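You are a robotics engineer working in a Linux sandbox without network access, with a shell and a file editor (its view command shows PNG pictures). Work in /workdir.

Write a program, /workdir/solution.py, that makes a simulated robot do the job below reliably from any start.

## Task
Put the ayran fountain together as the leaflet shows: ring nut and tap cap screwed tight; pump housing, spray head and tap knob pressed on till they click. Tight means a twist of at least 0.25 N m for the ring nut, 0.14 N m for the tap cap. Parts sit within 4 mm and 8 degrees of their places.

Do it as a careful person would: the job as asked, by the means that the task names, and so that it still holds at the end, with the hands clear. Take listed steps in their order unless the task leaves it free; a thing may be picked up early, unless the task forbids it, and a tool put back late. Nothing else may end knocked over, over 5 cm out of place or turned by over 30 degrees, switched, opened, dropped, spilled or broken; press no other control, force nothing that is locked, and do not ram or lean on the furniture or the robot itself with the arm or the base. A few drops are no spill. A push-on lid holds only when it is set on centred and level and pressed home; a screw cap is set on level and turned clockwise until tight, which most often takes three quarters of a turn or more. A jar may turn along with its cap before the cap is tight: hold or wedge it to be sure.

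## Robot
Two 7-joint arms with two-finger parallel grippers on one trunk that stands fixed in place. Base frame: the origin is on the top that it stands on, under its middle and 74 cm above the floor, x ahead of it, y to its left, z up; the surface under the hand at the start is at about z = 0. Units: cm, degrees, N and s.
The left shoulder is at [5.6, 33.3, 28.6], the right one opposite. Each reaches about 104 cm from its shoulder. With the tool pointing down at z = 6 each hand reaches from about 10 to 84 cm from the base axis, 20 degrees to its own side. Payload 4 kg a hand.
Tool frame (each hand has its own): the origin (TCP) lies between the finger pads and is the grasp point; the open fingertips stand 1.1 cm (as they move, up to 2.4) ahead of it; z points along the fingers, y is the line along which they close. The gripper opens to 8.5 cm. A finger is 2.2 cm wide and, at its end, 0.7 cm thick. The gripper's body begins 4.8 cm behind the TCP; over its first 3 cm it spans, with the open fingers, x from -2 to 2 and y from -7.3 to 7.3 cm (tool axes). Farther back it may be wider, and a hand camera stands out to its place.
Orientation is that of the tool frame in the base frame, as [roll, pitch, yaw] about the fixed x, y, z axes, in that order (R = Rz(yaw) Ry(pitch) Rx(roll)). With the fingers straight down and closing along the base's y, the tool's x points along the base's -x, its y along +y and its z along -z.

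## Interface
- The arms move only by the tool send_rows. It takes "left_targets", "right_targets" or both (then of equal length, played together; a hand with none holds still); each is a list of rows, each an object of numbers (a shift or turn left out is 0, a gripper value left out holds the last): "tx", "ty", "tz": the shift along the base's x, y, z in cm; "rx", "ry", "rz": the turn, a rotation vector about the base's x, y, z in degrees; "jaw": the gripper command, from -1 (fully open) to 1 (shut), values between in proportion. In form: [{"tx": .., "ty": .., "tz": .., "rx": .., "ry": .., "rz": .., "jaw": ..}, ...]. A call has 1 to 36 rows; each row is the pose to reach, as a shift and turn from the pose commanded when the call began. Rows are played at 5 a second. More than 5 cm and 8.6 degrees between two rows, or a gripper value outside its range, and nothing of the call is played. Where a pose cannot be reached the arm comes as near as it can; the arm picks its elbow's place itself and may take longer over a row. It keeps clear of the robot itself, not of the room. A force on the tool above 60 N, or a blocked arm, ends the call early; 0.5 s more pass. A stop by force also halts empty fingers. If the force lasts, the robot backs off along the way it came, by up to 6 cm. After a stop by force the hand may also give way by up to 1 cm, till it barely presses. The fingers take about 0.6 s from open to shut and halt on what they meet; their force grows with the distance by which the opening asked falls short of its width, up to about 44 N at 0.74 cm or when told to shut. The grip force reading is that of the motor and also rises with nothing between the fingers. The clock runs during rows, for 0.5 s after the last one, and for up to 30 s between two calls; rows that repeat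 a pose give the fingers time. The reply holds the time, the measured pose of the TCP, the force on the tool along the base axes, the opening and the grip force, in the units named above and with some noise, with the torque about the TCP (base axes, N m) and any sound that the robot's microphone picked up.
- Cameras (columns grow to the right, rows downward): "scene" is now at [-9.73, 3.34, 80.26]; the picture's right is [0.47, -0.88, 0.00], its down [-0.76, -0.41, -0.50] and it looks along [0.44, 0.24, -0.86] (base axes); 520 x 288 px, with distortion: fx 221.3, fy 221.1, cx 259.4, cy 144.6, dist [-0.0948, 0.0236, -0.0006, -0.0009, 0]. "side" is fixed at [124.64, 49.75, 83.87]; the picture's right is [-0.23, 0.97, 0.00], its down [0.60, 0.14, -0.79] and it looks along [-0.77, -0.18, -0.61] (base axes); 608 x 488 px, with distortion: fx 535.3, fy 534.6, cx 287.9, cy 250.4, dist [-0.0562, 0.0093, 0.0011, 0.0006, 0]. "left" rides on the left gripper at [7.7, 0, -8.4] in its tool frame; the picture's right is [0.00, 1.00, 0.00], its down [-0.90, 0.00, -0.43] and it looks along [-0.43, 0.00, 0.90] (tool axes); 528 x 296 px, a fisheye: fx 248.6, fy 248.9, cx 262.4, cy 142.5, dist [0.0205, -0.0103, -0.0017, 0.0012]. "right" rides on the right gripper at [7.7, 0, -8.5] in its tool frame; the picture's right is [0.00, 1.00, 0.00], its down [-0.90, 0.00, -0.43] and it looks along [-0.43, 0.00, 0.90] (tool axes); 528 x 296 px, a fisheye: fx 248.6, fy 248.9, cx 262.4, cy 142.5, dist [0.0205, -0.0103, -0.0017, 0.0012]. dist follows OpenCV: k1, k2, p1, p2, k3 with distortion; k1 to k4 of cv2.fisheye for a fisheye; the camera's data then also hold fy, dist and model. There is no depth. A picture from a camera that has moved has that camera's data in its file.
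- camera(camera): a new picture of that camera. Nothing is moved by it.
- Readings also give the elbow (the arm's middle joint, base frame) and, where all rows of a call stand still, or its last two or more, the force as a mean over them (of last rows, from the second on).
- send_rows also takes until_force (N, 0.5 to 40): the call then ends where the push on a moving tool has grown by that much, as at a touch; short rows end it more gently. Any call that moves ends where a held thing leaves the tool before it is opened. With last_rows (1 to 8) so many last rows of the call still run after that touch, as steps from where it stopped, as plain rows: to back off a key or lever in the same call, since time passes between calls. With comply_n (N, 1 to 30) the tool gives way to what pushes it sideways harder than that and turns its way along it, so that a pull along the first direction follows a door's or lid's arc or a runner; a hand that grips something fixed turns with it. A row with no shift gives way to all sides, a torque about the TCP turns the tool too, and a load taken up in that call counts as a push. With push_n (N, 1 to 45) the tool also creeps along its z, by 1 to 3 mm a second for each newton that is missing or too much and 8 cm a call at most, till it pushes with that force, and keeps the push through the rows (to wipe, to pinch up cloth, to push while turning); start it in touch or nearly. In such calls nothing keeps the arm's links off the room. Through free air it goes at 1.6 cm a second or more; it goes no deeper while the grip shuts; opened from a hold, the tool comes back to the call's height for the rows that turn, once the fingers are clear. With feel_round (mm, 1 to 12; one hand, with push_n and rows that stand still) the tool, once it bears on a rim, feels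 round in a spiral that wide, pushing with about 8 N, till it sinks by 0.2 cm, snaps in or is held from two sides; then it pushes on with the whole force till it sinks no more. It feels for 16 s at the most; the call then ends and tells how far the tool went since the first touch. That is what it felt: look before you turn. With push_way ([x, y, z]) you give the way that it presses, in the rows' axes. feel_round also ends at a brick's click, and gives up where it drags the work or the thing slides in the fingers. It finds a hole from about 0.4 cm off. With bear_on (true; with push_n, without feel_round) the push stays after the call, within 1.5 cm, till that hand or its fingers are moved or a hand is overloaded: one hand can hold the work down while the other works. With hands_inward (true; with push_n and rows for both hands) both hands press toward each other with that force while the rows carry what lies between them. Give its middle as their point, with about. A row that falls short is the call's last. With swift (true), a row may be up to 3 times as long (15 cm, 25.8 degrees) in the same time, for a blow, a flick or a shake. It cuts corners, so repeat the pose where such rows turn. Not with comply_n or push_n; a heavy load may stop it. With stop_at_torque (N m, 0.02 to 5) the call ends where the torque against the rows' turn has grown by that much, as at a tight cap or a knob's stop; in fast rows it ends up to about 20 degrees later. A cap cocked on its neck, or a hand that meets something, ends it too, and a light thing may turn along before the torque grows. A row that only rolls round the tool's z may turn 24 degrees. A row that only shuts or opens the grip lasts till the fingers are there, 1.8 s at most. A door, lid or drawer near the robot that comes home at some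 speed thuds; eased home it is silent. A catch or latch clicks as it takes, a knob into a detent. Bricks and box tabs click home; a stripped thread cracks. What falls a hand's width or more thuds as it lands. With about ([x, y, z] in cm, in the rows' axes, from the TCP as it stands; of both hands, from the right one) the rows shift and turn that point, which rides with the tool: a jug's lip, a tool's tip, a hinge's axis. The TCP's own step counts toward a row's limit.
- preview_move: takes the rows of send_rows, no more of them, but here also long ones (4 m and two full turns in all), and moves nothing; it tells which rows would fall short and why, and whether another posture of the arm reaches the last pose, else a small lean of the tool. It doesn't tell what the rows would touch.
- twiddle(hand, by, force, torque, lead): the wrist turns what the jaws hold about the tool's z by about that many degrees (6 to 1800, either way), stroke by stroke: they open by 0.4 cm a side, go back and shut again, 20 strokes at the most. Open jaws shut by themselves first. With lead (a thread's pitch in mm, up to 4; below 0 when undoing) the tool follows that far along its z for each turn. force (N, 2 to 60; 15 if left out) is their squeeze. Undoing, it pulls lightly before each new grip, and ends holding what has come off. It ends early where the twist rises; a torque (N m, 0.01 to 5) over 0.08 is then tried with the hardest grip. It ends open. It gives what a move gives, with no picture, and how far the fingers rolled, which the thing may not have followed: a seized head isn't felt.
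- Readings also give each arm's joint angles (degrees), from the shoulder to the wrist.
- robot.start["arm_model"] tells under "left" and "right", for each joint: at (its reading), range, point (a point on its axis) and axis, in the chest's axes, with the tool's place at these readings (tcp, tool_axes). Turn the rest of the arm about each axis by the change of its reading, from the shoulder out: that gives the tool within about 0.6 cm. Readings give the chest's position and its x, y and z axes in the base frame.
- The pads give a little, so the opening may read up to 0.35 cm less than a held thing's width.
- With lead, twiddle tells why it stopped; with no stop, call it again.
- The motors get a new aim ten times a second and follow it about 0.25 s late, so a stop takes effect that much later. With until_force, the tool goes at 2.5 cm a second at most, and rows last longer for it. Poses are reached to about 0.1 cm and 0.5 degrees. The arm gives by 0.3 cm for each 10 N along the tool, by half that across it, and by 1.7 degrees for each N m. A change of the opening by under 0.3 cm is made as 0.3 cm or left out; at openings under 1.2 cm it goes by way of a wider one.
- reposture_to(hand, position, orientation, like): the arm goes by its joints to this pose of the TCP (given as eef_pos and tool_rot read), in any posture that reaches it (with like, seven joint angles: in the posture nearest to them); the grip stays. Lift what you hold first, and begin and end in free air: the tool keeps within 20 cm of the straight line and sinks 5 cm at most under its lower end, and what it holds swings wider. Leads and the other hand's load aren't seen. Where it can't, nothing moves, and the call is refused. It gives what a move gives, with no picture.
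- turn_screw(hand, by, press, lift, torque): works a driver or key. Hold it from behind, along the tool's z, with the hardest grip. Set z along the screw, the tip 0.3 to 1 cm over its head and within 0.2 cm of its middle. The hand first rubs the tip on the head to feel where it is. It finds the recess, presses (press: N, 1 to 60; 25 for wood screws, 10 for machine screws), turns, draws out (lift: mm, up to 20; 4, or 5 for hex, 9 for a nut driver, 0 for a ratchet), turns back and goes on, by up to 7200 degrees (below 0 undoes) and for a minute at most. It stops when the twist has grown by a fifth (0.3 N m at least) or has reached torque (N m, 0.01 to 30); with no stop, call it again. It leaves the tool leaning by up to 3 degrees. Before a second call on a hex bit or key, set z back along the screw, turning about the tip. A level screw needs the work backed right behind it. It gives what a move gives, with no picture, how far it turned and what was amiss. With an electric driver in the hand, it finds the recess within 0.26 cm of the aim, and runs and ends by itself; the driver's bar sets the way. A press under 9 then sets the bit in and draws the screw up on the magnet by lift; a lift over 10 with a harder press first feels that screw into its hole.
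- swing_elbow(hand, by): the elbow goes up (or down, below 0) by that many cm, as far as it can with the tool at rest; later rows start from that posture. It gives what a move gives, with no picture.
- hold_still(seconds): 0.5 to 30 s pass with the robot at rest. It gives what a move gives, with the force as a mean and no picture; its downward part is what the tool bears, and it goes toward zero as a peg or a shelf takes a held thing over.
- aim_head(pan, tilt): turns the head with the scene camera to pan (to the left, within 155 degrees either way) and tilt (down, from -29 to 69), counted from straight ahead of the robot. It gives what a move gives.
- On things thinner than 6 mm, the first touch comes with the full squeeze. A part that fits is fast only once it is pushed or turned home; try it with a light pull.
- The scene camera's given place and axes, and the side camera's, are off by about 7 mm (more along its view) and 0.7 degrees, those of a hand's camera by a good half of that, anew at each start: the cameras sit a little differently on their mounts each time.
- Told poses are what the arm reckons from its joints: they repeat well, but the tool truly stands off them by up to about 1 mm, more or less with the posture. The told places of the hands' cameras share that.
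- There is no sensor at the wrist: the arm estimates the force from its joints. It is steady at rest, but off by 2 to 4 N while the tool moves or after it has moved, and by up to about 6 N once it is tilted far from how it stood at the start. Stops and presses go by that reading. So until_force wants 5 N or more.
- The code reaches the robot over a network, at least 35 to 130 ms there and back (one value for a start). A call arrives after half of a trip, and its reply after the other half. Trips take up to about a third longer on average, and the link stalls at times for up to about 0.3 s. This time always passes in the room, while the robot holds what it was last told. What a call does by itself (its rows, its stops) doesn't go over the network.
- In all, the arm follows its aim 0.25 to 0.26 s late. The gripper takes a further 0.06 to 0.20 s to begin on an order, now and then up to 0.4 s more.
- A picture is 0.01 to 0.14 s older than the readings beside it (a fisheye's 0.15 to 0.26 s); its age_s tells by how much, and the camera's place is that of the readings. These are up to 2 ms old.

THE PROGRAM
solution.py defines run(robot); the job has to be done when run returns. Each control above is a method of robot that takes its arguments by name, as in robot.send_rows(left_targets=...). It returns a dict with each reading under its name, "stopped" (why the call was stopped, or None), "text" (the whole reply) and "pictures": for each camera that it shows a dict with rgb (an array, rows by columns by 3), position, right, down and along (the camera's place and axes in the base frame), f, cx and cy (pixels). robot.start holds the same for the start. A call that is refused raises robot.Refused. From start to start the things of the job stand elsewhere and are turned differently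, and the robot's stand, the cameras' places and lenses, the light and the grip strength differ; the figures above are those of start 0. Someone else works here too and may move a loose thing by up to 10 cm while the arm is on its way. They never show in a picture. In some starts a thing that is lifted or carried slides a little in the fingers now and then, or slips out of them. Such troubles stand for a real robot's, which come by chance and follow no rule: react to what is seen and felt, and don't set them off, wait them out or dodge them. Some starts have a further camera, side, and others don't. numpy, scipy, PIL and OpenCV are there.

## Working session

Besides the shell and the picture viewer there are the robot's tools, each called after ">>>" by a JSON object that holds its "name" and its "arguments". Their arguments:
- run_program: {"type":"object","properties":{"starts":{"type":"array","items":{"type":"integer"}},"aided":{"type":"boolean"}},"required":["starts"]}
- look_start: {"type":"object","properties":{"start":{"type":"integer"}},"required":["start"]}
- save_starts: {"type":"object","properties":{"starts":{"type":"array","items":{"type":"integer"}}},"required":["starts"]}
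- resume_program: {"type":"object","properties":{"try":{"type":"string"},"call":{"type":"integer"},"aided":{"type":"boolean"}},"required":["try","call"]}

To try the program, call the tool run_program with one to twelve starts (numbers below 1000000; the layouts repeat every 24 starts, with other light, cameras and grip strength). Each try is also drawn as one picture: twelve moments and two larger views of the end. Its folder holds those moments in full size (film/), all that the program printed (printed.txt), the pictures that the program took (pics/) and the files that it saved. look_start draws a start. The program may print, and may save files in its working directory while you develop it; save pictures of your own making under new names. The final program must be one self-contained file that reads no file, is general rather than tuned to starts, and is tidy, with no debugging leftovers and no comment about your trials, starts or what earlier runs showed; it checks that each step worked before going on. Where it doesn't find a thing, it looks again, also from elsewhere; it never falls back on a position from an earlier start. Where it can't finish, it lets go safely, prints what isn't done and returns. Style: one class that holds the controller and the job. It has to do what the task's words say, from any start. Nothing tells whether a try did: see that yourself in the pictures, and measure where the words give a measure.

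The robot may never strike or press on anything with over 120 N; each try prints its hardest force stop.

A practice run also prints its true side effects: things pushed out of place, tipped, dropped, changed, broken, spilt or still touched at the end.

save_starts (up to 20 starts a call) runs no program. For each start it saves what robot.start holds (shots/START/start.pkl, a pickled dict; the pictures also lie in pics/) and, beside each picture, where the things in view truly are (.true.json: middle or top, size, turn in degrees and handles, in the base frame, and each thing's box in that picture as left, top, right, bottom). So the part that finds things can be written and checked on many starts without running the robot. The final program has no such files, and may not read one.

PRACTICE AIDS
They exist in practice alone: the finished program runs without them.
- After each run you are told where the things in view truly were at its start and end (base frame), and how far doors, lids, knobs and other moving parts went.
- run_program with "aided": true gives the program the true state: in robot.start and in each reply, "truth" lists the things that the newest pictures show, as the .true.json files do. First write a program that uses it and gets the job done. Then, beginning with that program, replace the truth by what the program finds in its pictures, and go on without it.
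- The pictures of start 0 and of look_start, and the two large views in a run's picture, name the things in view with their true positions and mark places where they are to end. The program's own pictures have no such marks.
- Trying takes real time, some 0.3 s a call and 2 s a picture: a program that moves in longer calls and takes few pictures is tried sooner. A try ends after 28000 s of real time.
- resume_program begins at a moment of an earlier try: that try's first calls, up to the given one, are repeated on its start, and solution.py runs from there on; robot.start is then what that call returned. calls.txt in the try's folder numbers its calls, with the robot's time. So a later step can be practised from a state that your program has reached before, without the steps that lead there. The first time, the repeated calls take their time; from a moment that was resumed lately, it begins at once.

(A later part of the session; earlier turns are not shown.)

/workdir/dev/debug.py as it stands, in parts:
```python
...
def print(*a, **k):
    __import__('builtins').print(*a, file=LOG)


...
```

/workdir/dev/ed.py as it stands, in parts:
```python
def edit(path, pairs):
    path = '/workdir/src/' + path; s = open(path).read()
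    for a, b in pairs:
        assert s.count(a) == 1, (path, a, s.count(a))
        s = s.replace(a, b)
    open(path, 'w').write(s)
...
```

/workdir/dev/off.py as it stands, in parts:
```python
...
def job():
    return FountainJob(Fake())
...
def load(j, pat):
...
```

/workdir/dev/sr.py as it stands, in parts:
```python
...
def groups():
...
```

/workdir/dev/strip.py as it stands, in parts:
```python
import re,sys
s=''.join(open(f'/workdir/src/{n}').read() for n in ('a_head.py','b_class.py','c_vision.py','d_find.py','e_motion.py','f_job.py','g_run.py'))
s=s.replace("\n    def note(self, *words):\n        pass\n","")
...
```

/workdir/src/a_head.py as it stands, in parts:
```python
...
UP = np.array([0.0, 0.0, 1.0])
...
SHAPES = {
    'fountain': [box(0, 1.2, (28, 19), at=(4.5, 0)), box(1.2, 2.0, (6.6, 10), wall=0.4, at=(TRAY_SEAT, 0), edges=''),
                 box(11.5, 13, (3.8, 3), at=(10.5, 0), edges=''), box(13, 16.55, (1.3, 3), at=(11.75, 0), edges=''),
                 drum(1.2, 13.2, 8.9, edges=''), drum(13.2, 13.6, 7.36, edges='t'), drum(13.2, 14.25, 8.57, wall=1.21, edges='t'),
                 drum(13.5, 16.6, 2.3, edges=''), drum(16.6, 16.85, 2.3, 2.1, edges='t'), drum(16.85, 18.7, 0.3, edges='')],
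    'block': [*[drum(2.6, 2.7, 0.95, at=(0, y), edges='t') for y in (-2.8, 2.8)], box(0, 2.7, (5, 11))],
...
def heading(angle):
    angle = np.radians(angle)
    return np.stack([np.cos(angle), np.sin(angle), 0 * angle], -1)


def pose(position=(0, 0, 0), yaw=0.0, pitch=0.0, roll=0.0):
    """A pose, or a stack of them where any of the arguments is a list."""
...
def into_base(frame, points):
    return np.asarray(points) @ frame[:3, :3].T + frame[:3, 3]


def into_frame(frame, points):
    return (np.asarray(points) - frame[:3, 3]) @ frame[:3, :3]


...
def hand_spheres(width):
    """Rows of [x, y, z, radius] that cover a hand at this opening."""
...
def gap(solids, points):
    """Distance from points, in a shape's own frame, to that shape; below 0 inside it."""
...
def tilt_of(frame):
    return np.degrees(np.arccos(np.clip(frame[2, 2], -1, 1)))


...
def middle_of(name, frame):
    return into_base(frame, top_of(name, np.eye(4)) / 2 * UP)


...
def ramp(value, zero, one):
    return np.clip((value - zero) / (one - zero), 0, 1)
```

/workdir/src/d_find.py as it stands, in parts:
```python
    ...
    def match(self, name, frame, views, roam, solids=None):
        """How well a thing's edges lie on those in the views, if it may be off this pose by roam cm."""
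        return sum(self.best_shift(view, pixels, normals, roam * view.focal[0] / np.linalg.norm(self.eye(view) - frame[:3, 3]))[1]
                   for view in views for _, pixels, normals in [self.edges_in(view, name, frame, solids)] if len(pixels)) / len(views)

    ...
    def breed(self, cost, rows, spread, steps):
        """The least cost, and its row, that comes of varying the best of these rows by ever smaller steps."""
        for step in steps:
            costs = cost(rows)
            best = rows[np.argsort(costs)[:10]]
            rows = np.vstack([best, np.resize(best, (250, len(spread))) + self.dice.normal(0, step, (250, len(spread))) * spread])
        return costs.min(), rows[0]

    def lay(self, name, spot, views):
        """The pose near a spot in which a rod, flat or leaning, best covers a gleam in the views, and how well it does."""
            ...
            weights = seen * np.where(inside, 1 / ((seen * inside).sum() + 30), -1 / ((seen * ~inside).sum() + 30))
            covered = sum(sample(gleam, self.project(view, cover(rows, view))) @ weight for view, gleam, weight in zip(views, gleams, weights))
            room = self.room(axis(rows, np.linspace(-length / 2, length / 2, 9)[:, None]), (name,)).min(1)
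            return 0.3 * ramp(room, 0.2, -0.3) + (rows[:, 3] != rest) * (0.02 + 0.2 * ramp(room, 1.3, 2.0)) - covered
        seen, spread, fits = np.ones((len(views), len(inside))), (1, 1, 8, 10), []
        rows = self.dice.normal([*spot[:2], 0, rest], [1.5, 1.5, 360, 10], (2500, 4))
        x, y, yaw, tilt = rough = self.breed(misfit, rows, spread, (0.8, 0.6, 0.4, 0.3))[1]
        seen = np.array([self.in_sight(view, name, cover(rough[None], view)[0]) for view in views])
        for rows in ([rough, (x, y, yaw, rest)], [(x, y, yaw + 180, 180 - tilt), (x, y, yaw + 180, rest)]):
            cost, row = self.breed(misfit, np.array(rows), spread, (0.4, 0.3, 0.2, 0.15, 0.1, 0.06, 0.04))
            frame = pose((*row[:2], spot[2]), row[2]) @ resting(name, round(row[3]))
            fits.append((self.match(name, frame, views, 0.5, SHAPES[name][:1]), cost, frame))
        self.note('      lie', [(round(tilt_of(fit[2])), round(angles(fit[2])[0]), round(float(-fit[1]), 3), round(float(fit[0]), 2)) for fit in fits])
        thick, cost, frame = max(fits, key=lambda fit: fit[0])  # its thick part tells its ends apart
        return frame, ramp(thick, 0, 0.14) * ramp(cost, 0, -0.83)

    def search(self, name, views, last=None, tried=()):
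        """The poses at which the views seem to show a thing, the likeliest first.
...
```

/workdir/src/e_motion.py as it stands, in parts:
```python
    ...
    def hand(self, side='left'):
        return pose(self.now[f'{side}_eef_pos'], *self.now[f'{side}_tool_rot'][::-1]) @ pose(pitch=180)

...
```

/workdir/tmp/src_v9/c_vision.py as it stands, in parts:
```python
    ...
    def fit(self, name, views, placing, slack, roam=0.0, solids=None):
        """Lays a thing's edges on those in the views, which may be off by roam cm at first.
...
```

View /workdir/tmp/m.png

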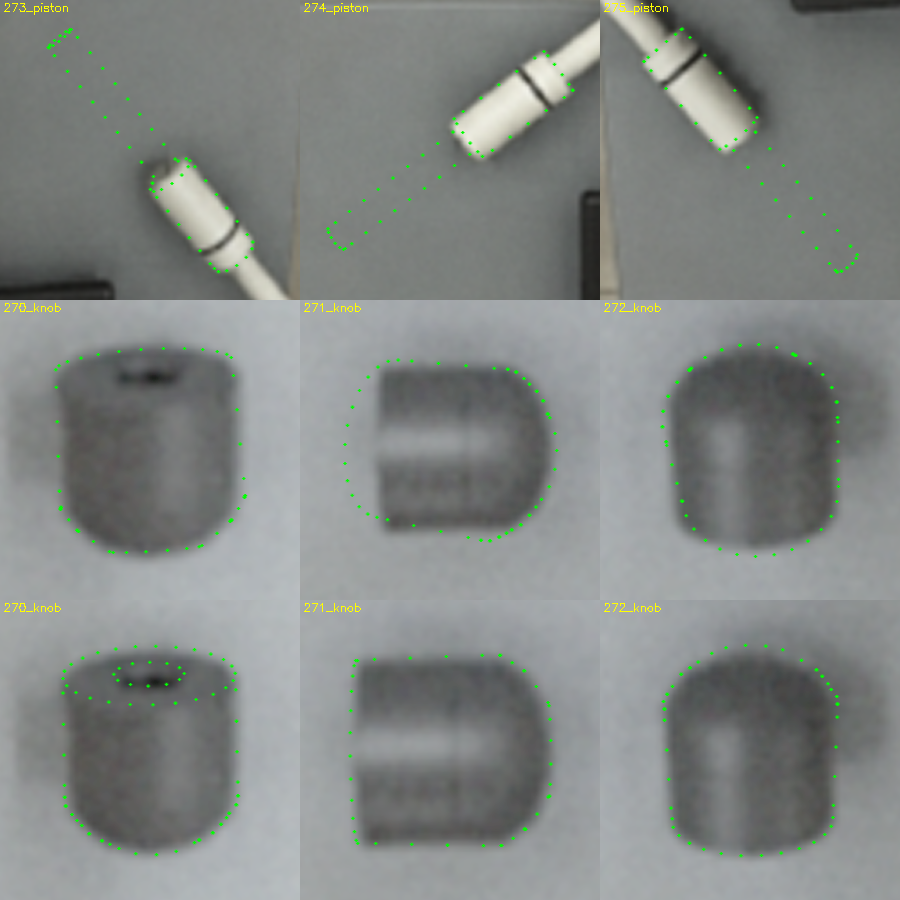

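```bash
cd /workdir/dev && cat > rods.py <<'E'
from off import *
import re
cases=[]
for log in sorted(glob.glob('/workdir/runs/0[3-6]*/log.txt')):
    for l in open(log):
        m=re.search(r'inspected (riser|piston) p(\d+) support ([\d.]+) tilt (\d+) at \[(.*?)\] true \[(.*?)\] (\d+)',l)
        if not m: continue
        n,pn,s,t,a,b,tt=m.groups(); a=np.array(a.split(),float); b=np.array(b.split(','),float)
        if '062_start340' in log and n=='piston' and int(t)==90: b=np.array([55.9,43.1,0.7]); tt=90
        if int(tt)>60 and b[2]<4 and np.linalg.norm((a-b)[:2])<6 and int(t)>50: cases.append((log.split('/')[-2],n,int(pn),a,b,int(tt)))
part=int(sys.argv[1])
cases=[c for c in cases if c[1]=='piston' or c[0]>'039']
for run,n,pn,a,b,tt in cases[part::2]:
    j=job(); V=[v for k in (pn-2,pn-1,pn) for v in load(j,f'{run}/p{k:03d}_')]
    if len(V)<3 or 'table' not in V[0].d: continue
    V=[v for v in V if v.hand[2,3]<30]
    p=V[0].d; j.things=dict(p['things']); j.table=p['table']; j.placed=p['placed']; j.hindmost=25
    out=[]; j.note=lambda *w: out.append(w[1])
    F,s=j.lay(n,a*[1,1,0],V)
    print(run,n,pn,'was %.1f now %.1f'%(np.linalg.norm((a-b)[:2]),np.linalg.norm((middle_of(n,F)-b)[:2])),'s %.2f'%s,'tilt',round(tilt_of(F)),tt,out[0])
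E
cd ..; python - <<'E'
import sys; sys.path.insert(0,'dev')
from ed import *
edit('d_find.py', [
("""        for rows in ([rough, (x, y, yaw, rest)], [(x, y, yaw + 180, 180 - tilt), (x, y, yaw + 180, rest)]):
            cost, row = self.breed(misfit, np.array(rows), spread, (0.4, 0.3, 0.2, 0.15, 0.1, 0.06, 0.04))
""", """        thick = SHAPES[name][0]
        for back, turn in ((0, 0), (0, 180), (length - thick.z0 - thick.z1, 180)):  # turned about its middle, or its thick part
            rows = [(*([x, y, 0] - back * heading(yaw))[:2], yaw + turn, slope) for slope in (abs(turn - tilt), rest)]
            cost, row = self.breed(misfit, np.array(rows), spread, (0.4, 0.3, 0.2, 0.15, 0.1, 0.06, 0.04))
"""),
("self.match(name, frame, views, 0.5, SHAPES[name][:1])", "self.match(name, frame, views, 0.5, [thick])"),
("""        thick, cost, frame = max(fits, key=lambda fit: fit[0])  # its thick part tells its ends apart
        return frame, ramp(thick, 0, 0.14) * ramp(cost, 0, -0.83)
""", """        edges, cost, frame = max(fits, key=lambda fit: fit[0] - fit[1])
        return frame, ramp(edges, 0, 0.14) * ramp(cost, 0, -0.83)
"""),
])
E
cd dev; (OMP_NUM_THREADS=1 timeout 400 python rods.py 0 > ../tmp/r0.txt 2>&1 & OMP_NUM_THREADS=1 timeout 400 python rods.py 1 > ../tmp/r1.txt 2>&1; wait); cat ../tmp/r0.txt ../tmp/r1.txt | sort | cut -c1-200
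python - <<'E'
from off import *
j=job(); V=load(j,'062_start343/p272'); p=V[0].d; j.things=dict(p['things']); j.hindmost=25
H=pose((42.1,41.2,8.5),-264.4,-20.2); S=hand_spheres(3.9)
for back in (0,-1,-2,-3):
    P=into_base(H@pose(back*UP),S[:,:3])
    g=[(round(float(d[k]),1),n,S[k].round(1).tolist(),P[k].round(1).tolist()) for n,F in j.things.items() if n!='knob' for d in [gap(SHAPES[n],into_frame(F,P))-S[:,3]] for k in [d.argmin()]]
    print(back,sorted(g)[:3])
E
```

```text
033_start257 piston 319 was 0.4 now 0.3 s 0.68 tilt 73 75 [(73, 48, 0.569, 0.47), (103, -126, 0.393, 0.26), (97, -130, 0.393, 0.43)]
033_start257 piston 341 was 0.4 now 0.3 s 0.68 tilt 72 75 [(72, 47, 0.564, 0.48), (103, -127, 0.408, 0.26), (96, -132, 0.392, 0.47)]
033_start257 piston 350 was 0.5 now 0.3 s 0.68 tilt 72 75 [(72, 47, 0.566, 0.48), (104, -127, 0.391, 0.27), (99, -132, 0.402, 0.45)]
033_start257 piston 359 was 0.5 now 0.3 s 0.68 tilt 73 75 [(73, 47, 0.568, 0.47), (105, -126, 0.397, 0.27), (99, -133, 0.398, 0.45)]
033_start257 piston 365 was 0.4 now 0.1 s 0.68 tilt 75 75 [(75, 48, 0.563, 0.47), (103, -127, 0.394, 0.26), (97, -134, 0.397, 0.44)]
033_start260 piston 316 was 0.7 now 0.1 s 0.85 tilt 90 90 [(90, 18, 0.707, 0.46), (90, -169, 0.455, 0.29), (90, -165, 0.457, 0.46)]
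033_start260 piston 338 was 0.0 now 0.1 s 0.80 tilt 90 90 [(90, 18, 0.666, 0.47), (90, -169, 0.474, 0.28), (90, -166, 0.444, 0.45)]
039_start293 riser 83 was 0.1 now 0.1 s 0.69 tilt 94 94 [(94, -37, 0.572, 0.2), (94, 144, 0.538, 0.08), (94, 144, 0.51, 0.09)]
039_start293 riser 91 was 0.2 now 0.2 s 0.84 tilt 94 94 [(94, -1, 0.651, 0.06), (94, -180, 0.694, 0.24), (94, -179, 0.526, 0.08)]
039_start293 riser 98 was 0.2 now 0.2 s 0.84 tilt 94 94 [(94, -180, 0.699, 0.22), (94, -1, 0.656, 0.08), (94, -1, 0.588, 0.08)]
039_start294 riser 111 was 0.6 now 0.2 s 0.81 tilt 94 94 [(94, 33, 0.675, 0.21), (94, -145, 0.609, 0.04), (94, -145, 0.52, 0.04)]
039_start294 riser 118 was 0.1 now 0.1 s 0.91 tilt 94 94 [(94, 120, 0.756, 0.17), (94, -61, 0.709, 0.05), (94, -61, 0.586, 0.11)]
039_start294 riser 86 was 0.1 now 0.1 s 0.60 tilt 94 94 [(94, -180, 0.5, 0.18), (94, 1, 0.473, 0.07), (94, 0, 0.39, 0.1)]
039_start294 riser 94 was 0.0 now 0.0 s 0.80 tilt 94 94 [(94, 178, 0.69, 0.14), (94, -3, 0.662, 0.06), (94, -4, 0.587, 0.06)]
039_start295 piston 209 was 3.7 now 0.3 s 0.78 tilt 90 90 [(90, -66, 0.65, 0.47), (90, 118, 0.488, 0.24), (90, 110, 0.186, 0.49)]
039_start295 piston 212 was 0.1 now 0.1 s 0.81 tilt 90 90 [(90, -67, 0.671, 0.47), (90, 118, 0.471, 0.21), (90, 111, 0.161, 0.48)]
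039_start295 piston 220 was 0.1 now 0.1 s 0.88 tilt 90 90 [(90, -152, 0.732, 0.44), (90, 35, 0.533, 0.25), (90, 32, 0.477, 0.42)]
039_start295 riser 111 was 2.6 now 0.3 s 0.90 tilt 94 94 [(94, -135, 0.746, 0.2), (94, 44, 0.676, 0.07), (94, 44, 0.596, 0.07)]
039_start295 riser 119 was 0.6 now 0.1 s 0.88 tilt 94 94 [(94, 61, 0.679, 0.05), (94, -118, 0.726, 0.26), (94, -118, 0.577, 0.07)]
039_start295 riser 139 was 3.7 now 0.2 s 0.84 tilt 94 94 [(94, 30, 0.696, 0.22), (94, -149, 0.595, 0.05), (94, -149, 0.536, 0.11)]
039_start295 riser 142 was 0.0 now 0.0 s 0.88 tilt 94 94 [(94, 29, 0.732, 0.24), (94, -149, 0.66, 0.06), (94, -150, 0.621, 0.07)]
039_start295 riser 84 was 0.1 now 0.1 s 0.63 tilt 94 94 [(94, -11, 0.524, 0.29), (94, 168, 0.495, 0.08), (88, 169, 0.439, 0.11)]
039_start295 riser 92 was 0.2 now 0.2 s 0.87 tilt 94 94 [(94, 179, 0.719, 0.18), (94, -2, 0.68, 0.06), (94, -2, 0.57, 0.06)]
039_start296 riser 84 was 0.1 now 0.1 s 0.89 tilt 94 94 [(94, 83, 0.74, 0.26), (94, -96, 0.68, 0.04), (94, -96, 0.533, 0.23)]
062_start340 piston 275 was 5.0 now 6.9 s 0.89 tilt 90 90 [(90, 40, 0.742, 0.37), (90, -146, 0.49, 0.2), (90, -142, 0.477, 0.38)]
062_start340 piston 282 was 5.0 now 6.9 s 0.90 tilt 90 90 [(90, -142, 0.482, 0.38), (90, 41, 0.264, 0.1), (90, 40, 0.751, 0.39)]
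062_start340 riser 154 was 3.0 now 0.1 s 0.86 tilt 94 94 [(94, 112, 0.717, 0.21), (87, -67, 0.548, 0.09), (84, -67, 0.514, 0.1)]
062_start340 riser 158 was 0.1 now 0.1 s 0.78 tilt 94 94 [(94, 112, 0.647, 0.25), (84, -68, 0.602, 0.09), (83, -68, 0.55, 0.1)]
062_start341 riser 106 was 0.1 now 0.1 s 0.63 tilt 94 94 [(94, 100, 0.521, 0.22), (94, -80, 0.504, 0.05), (94, -76, 0.407, 0.18)]
062_start341 riser 126 was 2.6 now 0.4 s 0.96 tilt 94 94 [(94, 108, 0.737, 0.07), (94, -73, 0.799, 0.19), (94, -74, 0.777, 0.17)]
062_start343 piston 212 was 0.2 now 0.2 s 0.82 tilt 79 81 [(79, 43, 0.682, 0.41), (101, -142, 0.464, 0.25), (90, -140, 0.423, 0.42)]
062_start343 piston 221 was 0.1 now 0.1 s 0.89 tilt 90 90 [(90, 61, 0.739, 0.38), (90, -125, 0.524, 0.22), (90, -121, 0.486, 0.42)]
062_start343 riser 115 was 3.3 now 0.1 s 0.60 tilt 88 94 [(88, 121, 0.592, 0.12), (94, -59, 0.523, 0.19), (94, -59, 0.508, 0.18)]
062_start343 riser 119 was 0.1 now 0.1 s 0.70 tilt 94 94 [(94, -59, 0.582, 0.2), (89, 121, 0.57, 0.12), (78, 121, 0.426, 0.14)]
062_start343 riser 128 was 0.1 now 0.1 s 0.86 tilt 94 94 [(94, 30, 0.71, 0.15), (94, -150, 0.674, 0.05), (94, -149, 0.605, 0.05)]
062_start344 piston 195 was 4.4 now 0.3 s 0.92 tilt 90 90 [(90, 112, 0.766, 0.42), (90, -73, 0.51, 0.18), (90, -67, 0.491, 0.39)]
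062_start344 piston 204 was 0.1 now 0.1 s 0.90 tilt 90 90 [(90, -149, 0.745, 0.43), (90, 35, 0.523, 0.25), (90, 32, 0.489, 0.43)]
062_start344 riser 123 was 0.1 now 0.1 s 0.77 tilt 94 94 [(94, 79, 0.637, 0.2), (94, -99, 0.606, 0.08), (94, -100, 0.534, 0.08)]
0 [(1.4, 'cap', [-6.0, 0.0, 13.0, 2.5], [43.1, 31.1, 18.6]), (1.8, 'basin', [-6.0, 0.0, 13.0, 2.5], [43.1, 31.1, 18.6]), (2.2, 'piston', [-6.0, 0.0, 13.0, 2.5], [43.1, 31.1, 18.6])]
-1 [(1.7, 'cap', [-6.0, 0.0, 13.0, 2.5], [43.1, 31.5, 17.7]), (1.9, 'basin', [-6.0, 0.0, 13.0, 2.5], [43.1, 31.5, 17.7]), (2.3, 'piston', [-6.0, 0.0, 13.0, 2.5], [43.1, 31.5, 17.7])]
-2 [(2.1, 'basin', [-6.0, 0.0, 13.0, 2.5], [43.0, 31.8, 16.8]), (2.2, 'cap', [-6.0, 0.0, 13.0, 2.5], [43.0, 31.8, 16.8]), (2.4, 'piston', [-6.0, 0.0, 13.0, 2.5], [43.0, 31.8, 16.8])]
-3 [(2.2, 'basin', [-6.0, 0.0, 13.0, 2.5], [43.0, 32.2, 15.8]), (2.4, 'cap', [0.0, 0.0, 19.0, 4.8], [42.6, 35.7, 23.5]), (2.6, 'piston', [-6.0, 0.0, 13.0, 2.5], [43.0, 32.2, 15.8])]
```

```bash
cd /workdir && ls && cp -r src tmp/src_v10 && grep -n "hand_spheres" -A22 src/a_head.py | head -60 && cat dev/mk.sh && wc -l src/*
```

```text
__pycache__
dev
pics
runs
shots
solution.py
src
start0
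tmp
166:def hand_spheres(width):
167-    """Rows of [x, y, z, radius] that cover a hand at this opening."""
168-    tip, pad = -tip_reach(width), width / 2
169-    finger = [(x, pad + 0.35, tip + z, 0.38) for x in (-0.75, 0, 0.75) for z in (0.38, 1.0, 1.6, 2.2)]
170-    finger += [(x, pad + 0.9, tip + z, 0.45) for x in (-0.4, 0.4) for z in (1.1, 2.0)]
171-    finger += [(x, pad + y, tip + z, r) for x in (-0.6, 0.6) for y, z, r in ((0.6, 3.1, 0.65), (1.0, 4.0, 0.9))]
172-    finger += [(x, y, z, r) for x in (-0.7, 0.7)
173-               for y, z, r in ((pad + 1.9, tip + 5.3, 1.3), (pad / 2 + 3.6, tip / 2 + 6.4, 1.4), (5.4, 8.2, 1.5))]
174-    body = [(0, y, 7.2, 2.4) for y in (-2, 2)] + [(0, 0, 11.5, 4.2), (-8.3, 0, 9.7, 2), (-6, 0, 13, 2.5), (3.5, 0, 10.3, 2.4)]
175-    body += [(0, 0, z, 4.8) for z in (15, 19, 23, 27, 31)]
176-    return np.array(finger + [(x, -y, z, r) for x, y, z, r in finger] + body)
177-
178-
179-def gap(solids, points):
180-    """Distance from points, in a shape's own frame, to that shape; below 0 inside it."""
181-    nearest = np.full(points.shape[:-1], np.inf)
182-    for s in solids:
183-        x, y, z = abs(points[..., 0] - s.x) - s.half_x, abs(points[..., 1] - s.y) - s.half_y, points[..., 2]
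184-        side = np.hypot(np.maximum(x, 0), np.maximum(y, 0)) + np.minimum(np.maximum(x, y), 0)
185-        side -= np.interp(z, (s.z0, s.z1), (s.r0, s.r1))
186-        if s.wall:
187-            side = np.maximum(side, -side - s.wall)
188-        over = np.maximum(s.z0 - z, z - s.z1)
--
321:        spheres = hand_spheres(grip.opening)
322-        if into_frame(hold, pinch)[2] > -reach and min(gap(SHAPES[name], into_base(hold, spheres[:, :3])) - spheres[:, 3]) > 0:
323-            yield grip, hold
324-
325-
326-def joints(hands, side):
327-    """The arm's joint angles, with the elbow up, at poses of its hand."""
328-    sign = SIDES[side]
329-    x, y, z = (hands[..., :3, 3] + WRIST * hands[..., :3, 2] - SHOULDER * [1, sign, 1]).T
330-    bend = np.arccos(np.clip((x * x + y * y + z * z - UPPER_ARM ** 2 - FOREARM ** 2) / (2 * UPPER_ARM * FOREARM), -1, 1))
331-    lift = np.arctan2(np.hypot(x, y), z) - np.arctan2(FOREARM * np.sin(bend), UPPER_ARM + FOREARM * np.cos(bend))
332-    swing, lift, bend = np.degrees([np.arctan2(y, x), lift, bend])
333-    wrist = np.linalg.inv(pose(yaw=swing, pitch=lift + bend)) @ hands @ pose(pitch=180)
334-    roll, tilt, twist = Rotation.from_matrix(wrist[..., :3, :3]).as_euler('ZYZ', degrees=True).T
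335-    return np.stack([-sign * swing, lift, 0 * lift, bend, sign * roll, tilt, sign * (twist % 360 - 180)], -1)
336-
337-
338-def upper_arm(hands, side):
339-    """The way from the shoulder to the elbow, with the elbow up, at poses of a hand."""
340-    swing, lift = joints(hands, side).T[:2]
341-    return UPPER_ARM * pose(yaw=-SIDES[side] * swing, pitch=lift)[..., :3, 2]
342-
343-
#!/bin/bash
cd /workdir
cat src/[a-f]_*.py > solution.py
if [ "$1" = final ]; then python dev/strip.py; else cat dev/debug.py >> solution.py; fi
if [ "$1" = drop ]; then cat dev/drop.py >> solution.py; echo "DROPS = '$2'.split()" >> solution.py; fi
python -m py_compile solution.py && wc -l solution.py
  396 src/a_head.py
   19 src/b_class.py
  137 src/c_vision.py
  238 src/d_find.py
  121 src/e_motion.py
  563 src/f_job.py
    4 src/g_run.py
 1478 total
```

```bash
cd /workdir && cat dev/dry.py | head -80; ls runs | tail -8; cat runs/062_start343/printed.txt | tail -40
```

```text
from off import *
import json, warnings
class Kin:
    class Refused(Exception): pass
    def __init__(s, st):
        s.H={h:pose(st[h+'_eef_pos'],*st[h+'_tool_rot'][::-1])@pose(pitch=180) for h in SIDES}; s.w={'left':8.5,'right':8.5}; s.t=0; s.n=0; s.grip=0; s.start=s.r()
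    def r(s,**k):
        o={'stopped':None,'clock':s.t}
        for h,H in s.H.items():
            o[h+'_eef_pos']=H[:3,3].tolist(); o[h+'_tool_rot']=angles(H@pose(pitch=180))[::-1].tolist(); o[h+'_width']=s.w[h]; o[h+'_elbow']=[0,0,99]; o[h+'_joint angles']=joints(H,h).tolist()
        s.n+=1
        return {**o,**k}
    def send_rows(s,about=(0,0,0),**k):
        piv=s.H['right'][:3,3]+about
        for h in SIDES:
            rows=k.get(h+'_targets')
            if not rows: continue
            assert len(rows)<=36
            H0=s.H[h]; prev=H0
            for r in rows:
                H=H0.copy(); R=Rotation.from_rotvec([r.get(a,0) for a in('rx','ry','rz')],degrees=True).as_matrix(); H[:3,:3]=R@H0[:3,:3]
                p=piv if np.any(about) else H0[:3,3]
                H[:3,3]=p+R@(H0[:3,3]-p)+[r.get(a,0) for a in('tx','ty','tz')]
                assert np.linalg.norm((H-prev)[:3,3])<5 and np.degrees(Rotation.from_matrix(H[:3,:3]@prev[:3,:3].T).magnitude())<8.6
                prev=H
                if 'jaw' in r: s.w[h]=(1-r['jaw'])*4.25 or s.grip
            s.H[h]=prev; s.t+=0.2*len(rows)+.5
        return s.r(heard='snap')
    def twiddle(s,**k): return s.r(stopped='torque asked for')
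class Dry(FountainJob):
    def look(s): return None
    def fountain_stays(s,v): return True
    def line_up(s,v): pass
    def say(s,w): raise Exception(w)
    def note(s,what,*w):
        if what=='travel' and (w[-1]<1.0 or w[3]>150): print('   ',s.stage,what,*w)
        if what=='handier' and w[1]>2: print('   ',what,*w)
        if what=='plan' and (w[1].min()>dict(gasket=23,nut=4,cap=4,grid=4).get(w[0],3) or s.verbose): print('   ',what,*w)
    def sighted(s,name,frame,views,**k):
        if not len(views): print('   no views',name)
        return frame
    def learn_table_colour(s,v): s.nv=len(v)
    def calibrate(s,v): s.nc=len(v); return 1
    def settle(s,n,f,v): return f,float(abs(angles(f)[0]-angles(s.things[n])[0])<1)
    def best_views(s,*a): return []
    def find(s,names,views):
        for n in names:
            for m in ([n,'riser','piston'] if n=='block' else [n]): s.things[m]=true_pose(s.T,m)
        return []
    def follow(s,frames,side='left',width=None,touch=None):
        st=strain(frames,side).max()
        if st>3: print('   ',s.stage,'strain',side,round(st,1),joints(frames[strain(frames,side).argmax()],side).round())
        return super().follow(frames,side,width,touch)
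    def fit_part(s,name):
        s.stage=name; s.robot.grip=GRIPS[name].width; super().fit_part(name)
    def press(s,name): s.robot.grip=0; super().press(name)
for k in (map(int,sys.argv[1:]) if sys.argv[1:] else range(24)):
    T={}
    for f in glob.glob(f'/workdir/shots/{k}/pics/*.true.json'):
        for t in json.load(open(f))['things']: T[t['name']]=t
    rb=Kin(pickle.load(open(f'/workdir/shots/{k}/start.pkl','rb'))); j=Dry(rb); j.T=T; j.stage='survey'; j.limit=3; j.verbose=len(sys.argv)==2
    print('layout',k); t=time.time(); j.run(); print('  time',round(rb.t),'calls',rb.n,'cpu',round(time.time()-t),'views',j.nv,j.nc)
061_start336
061_start337
061_start338
061_start339
062_start340
062_start341
062_start343
062_start344
```

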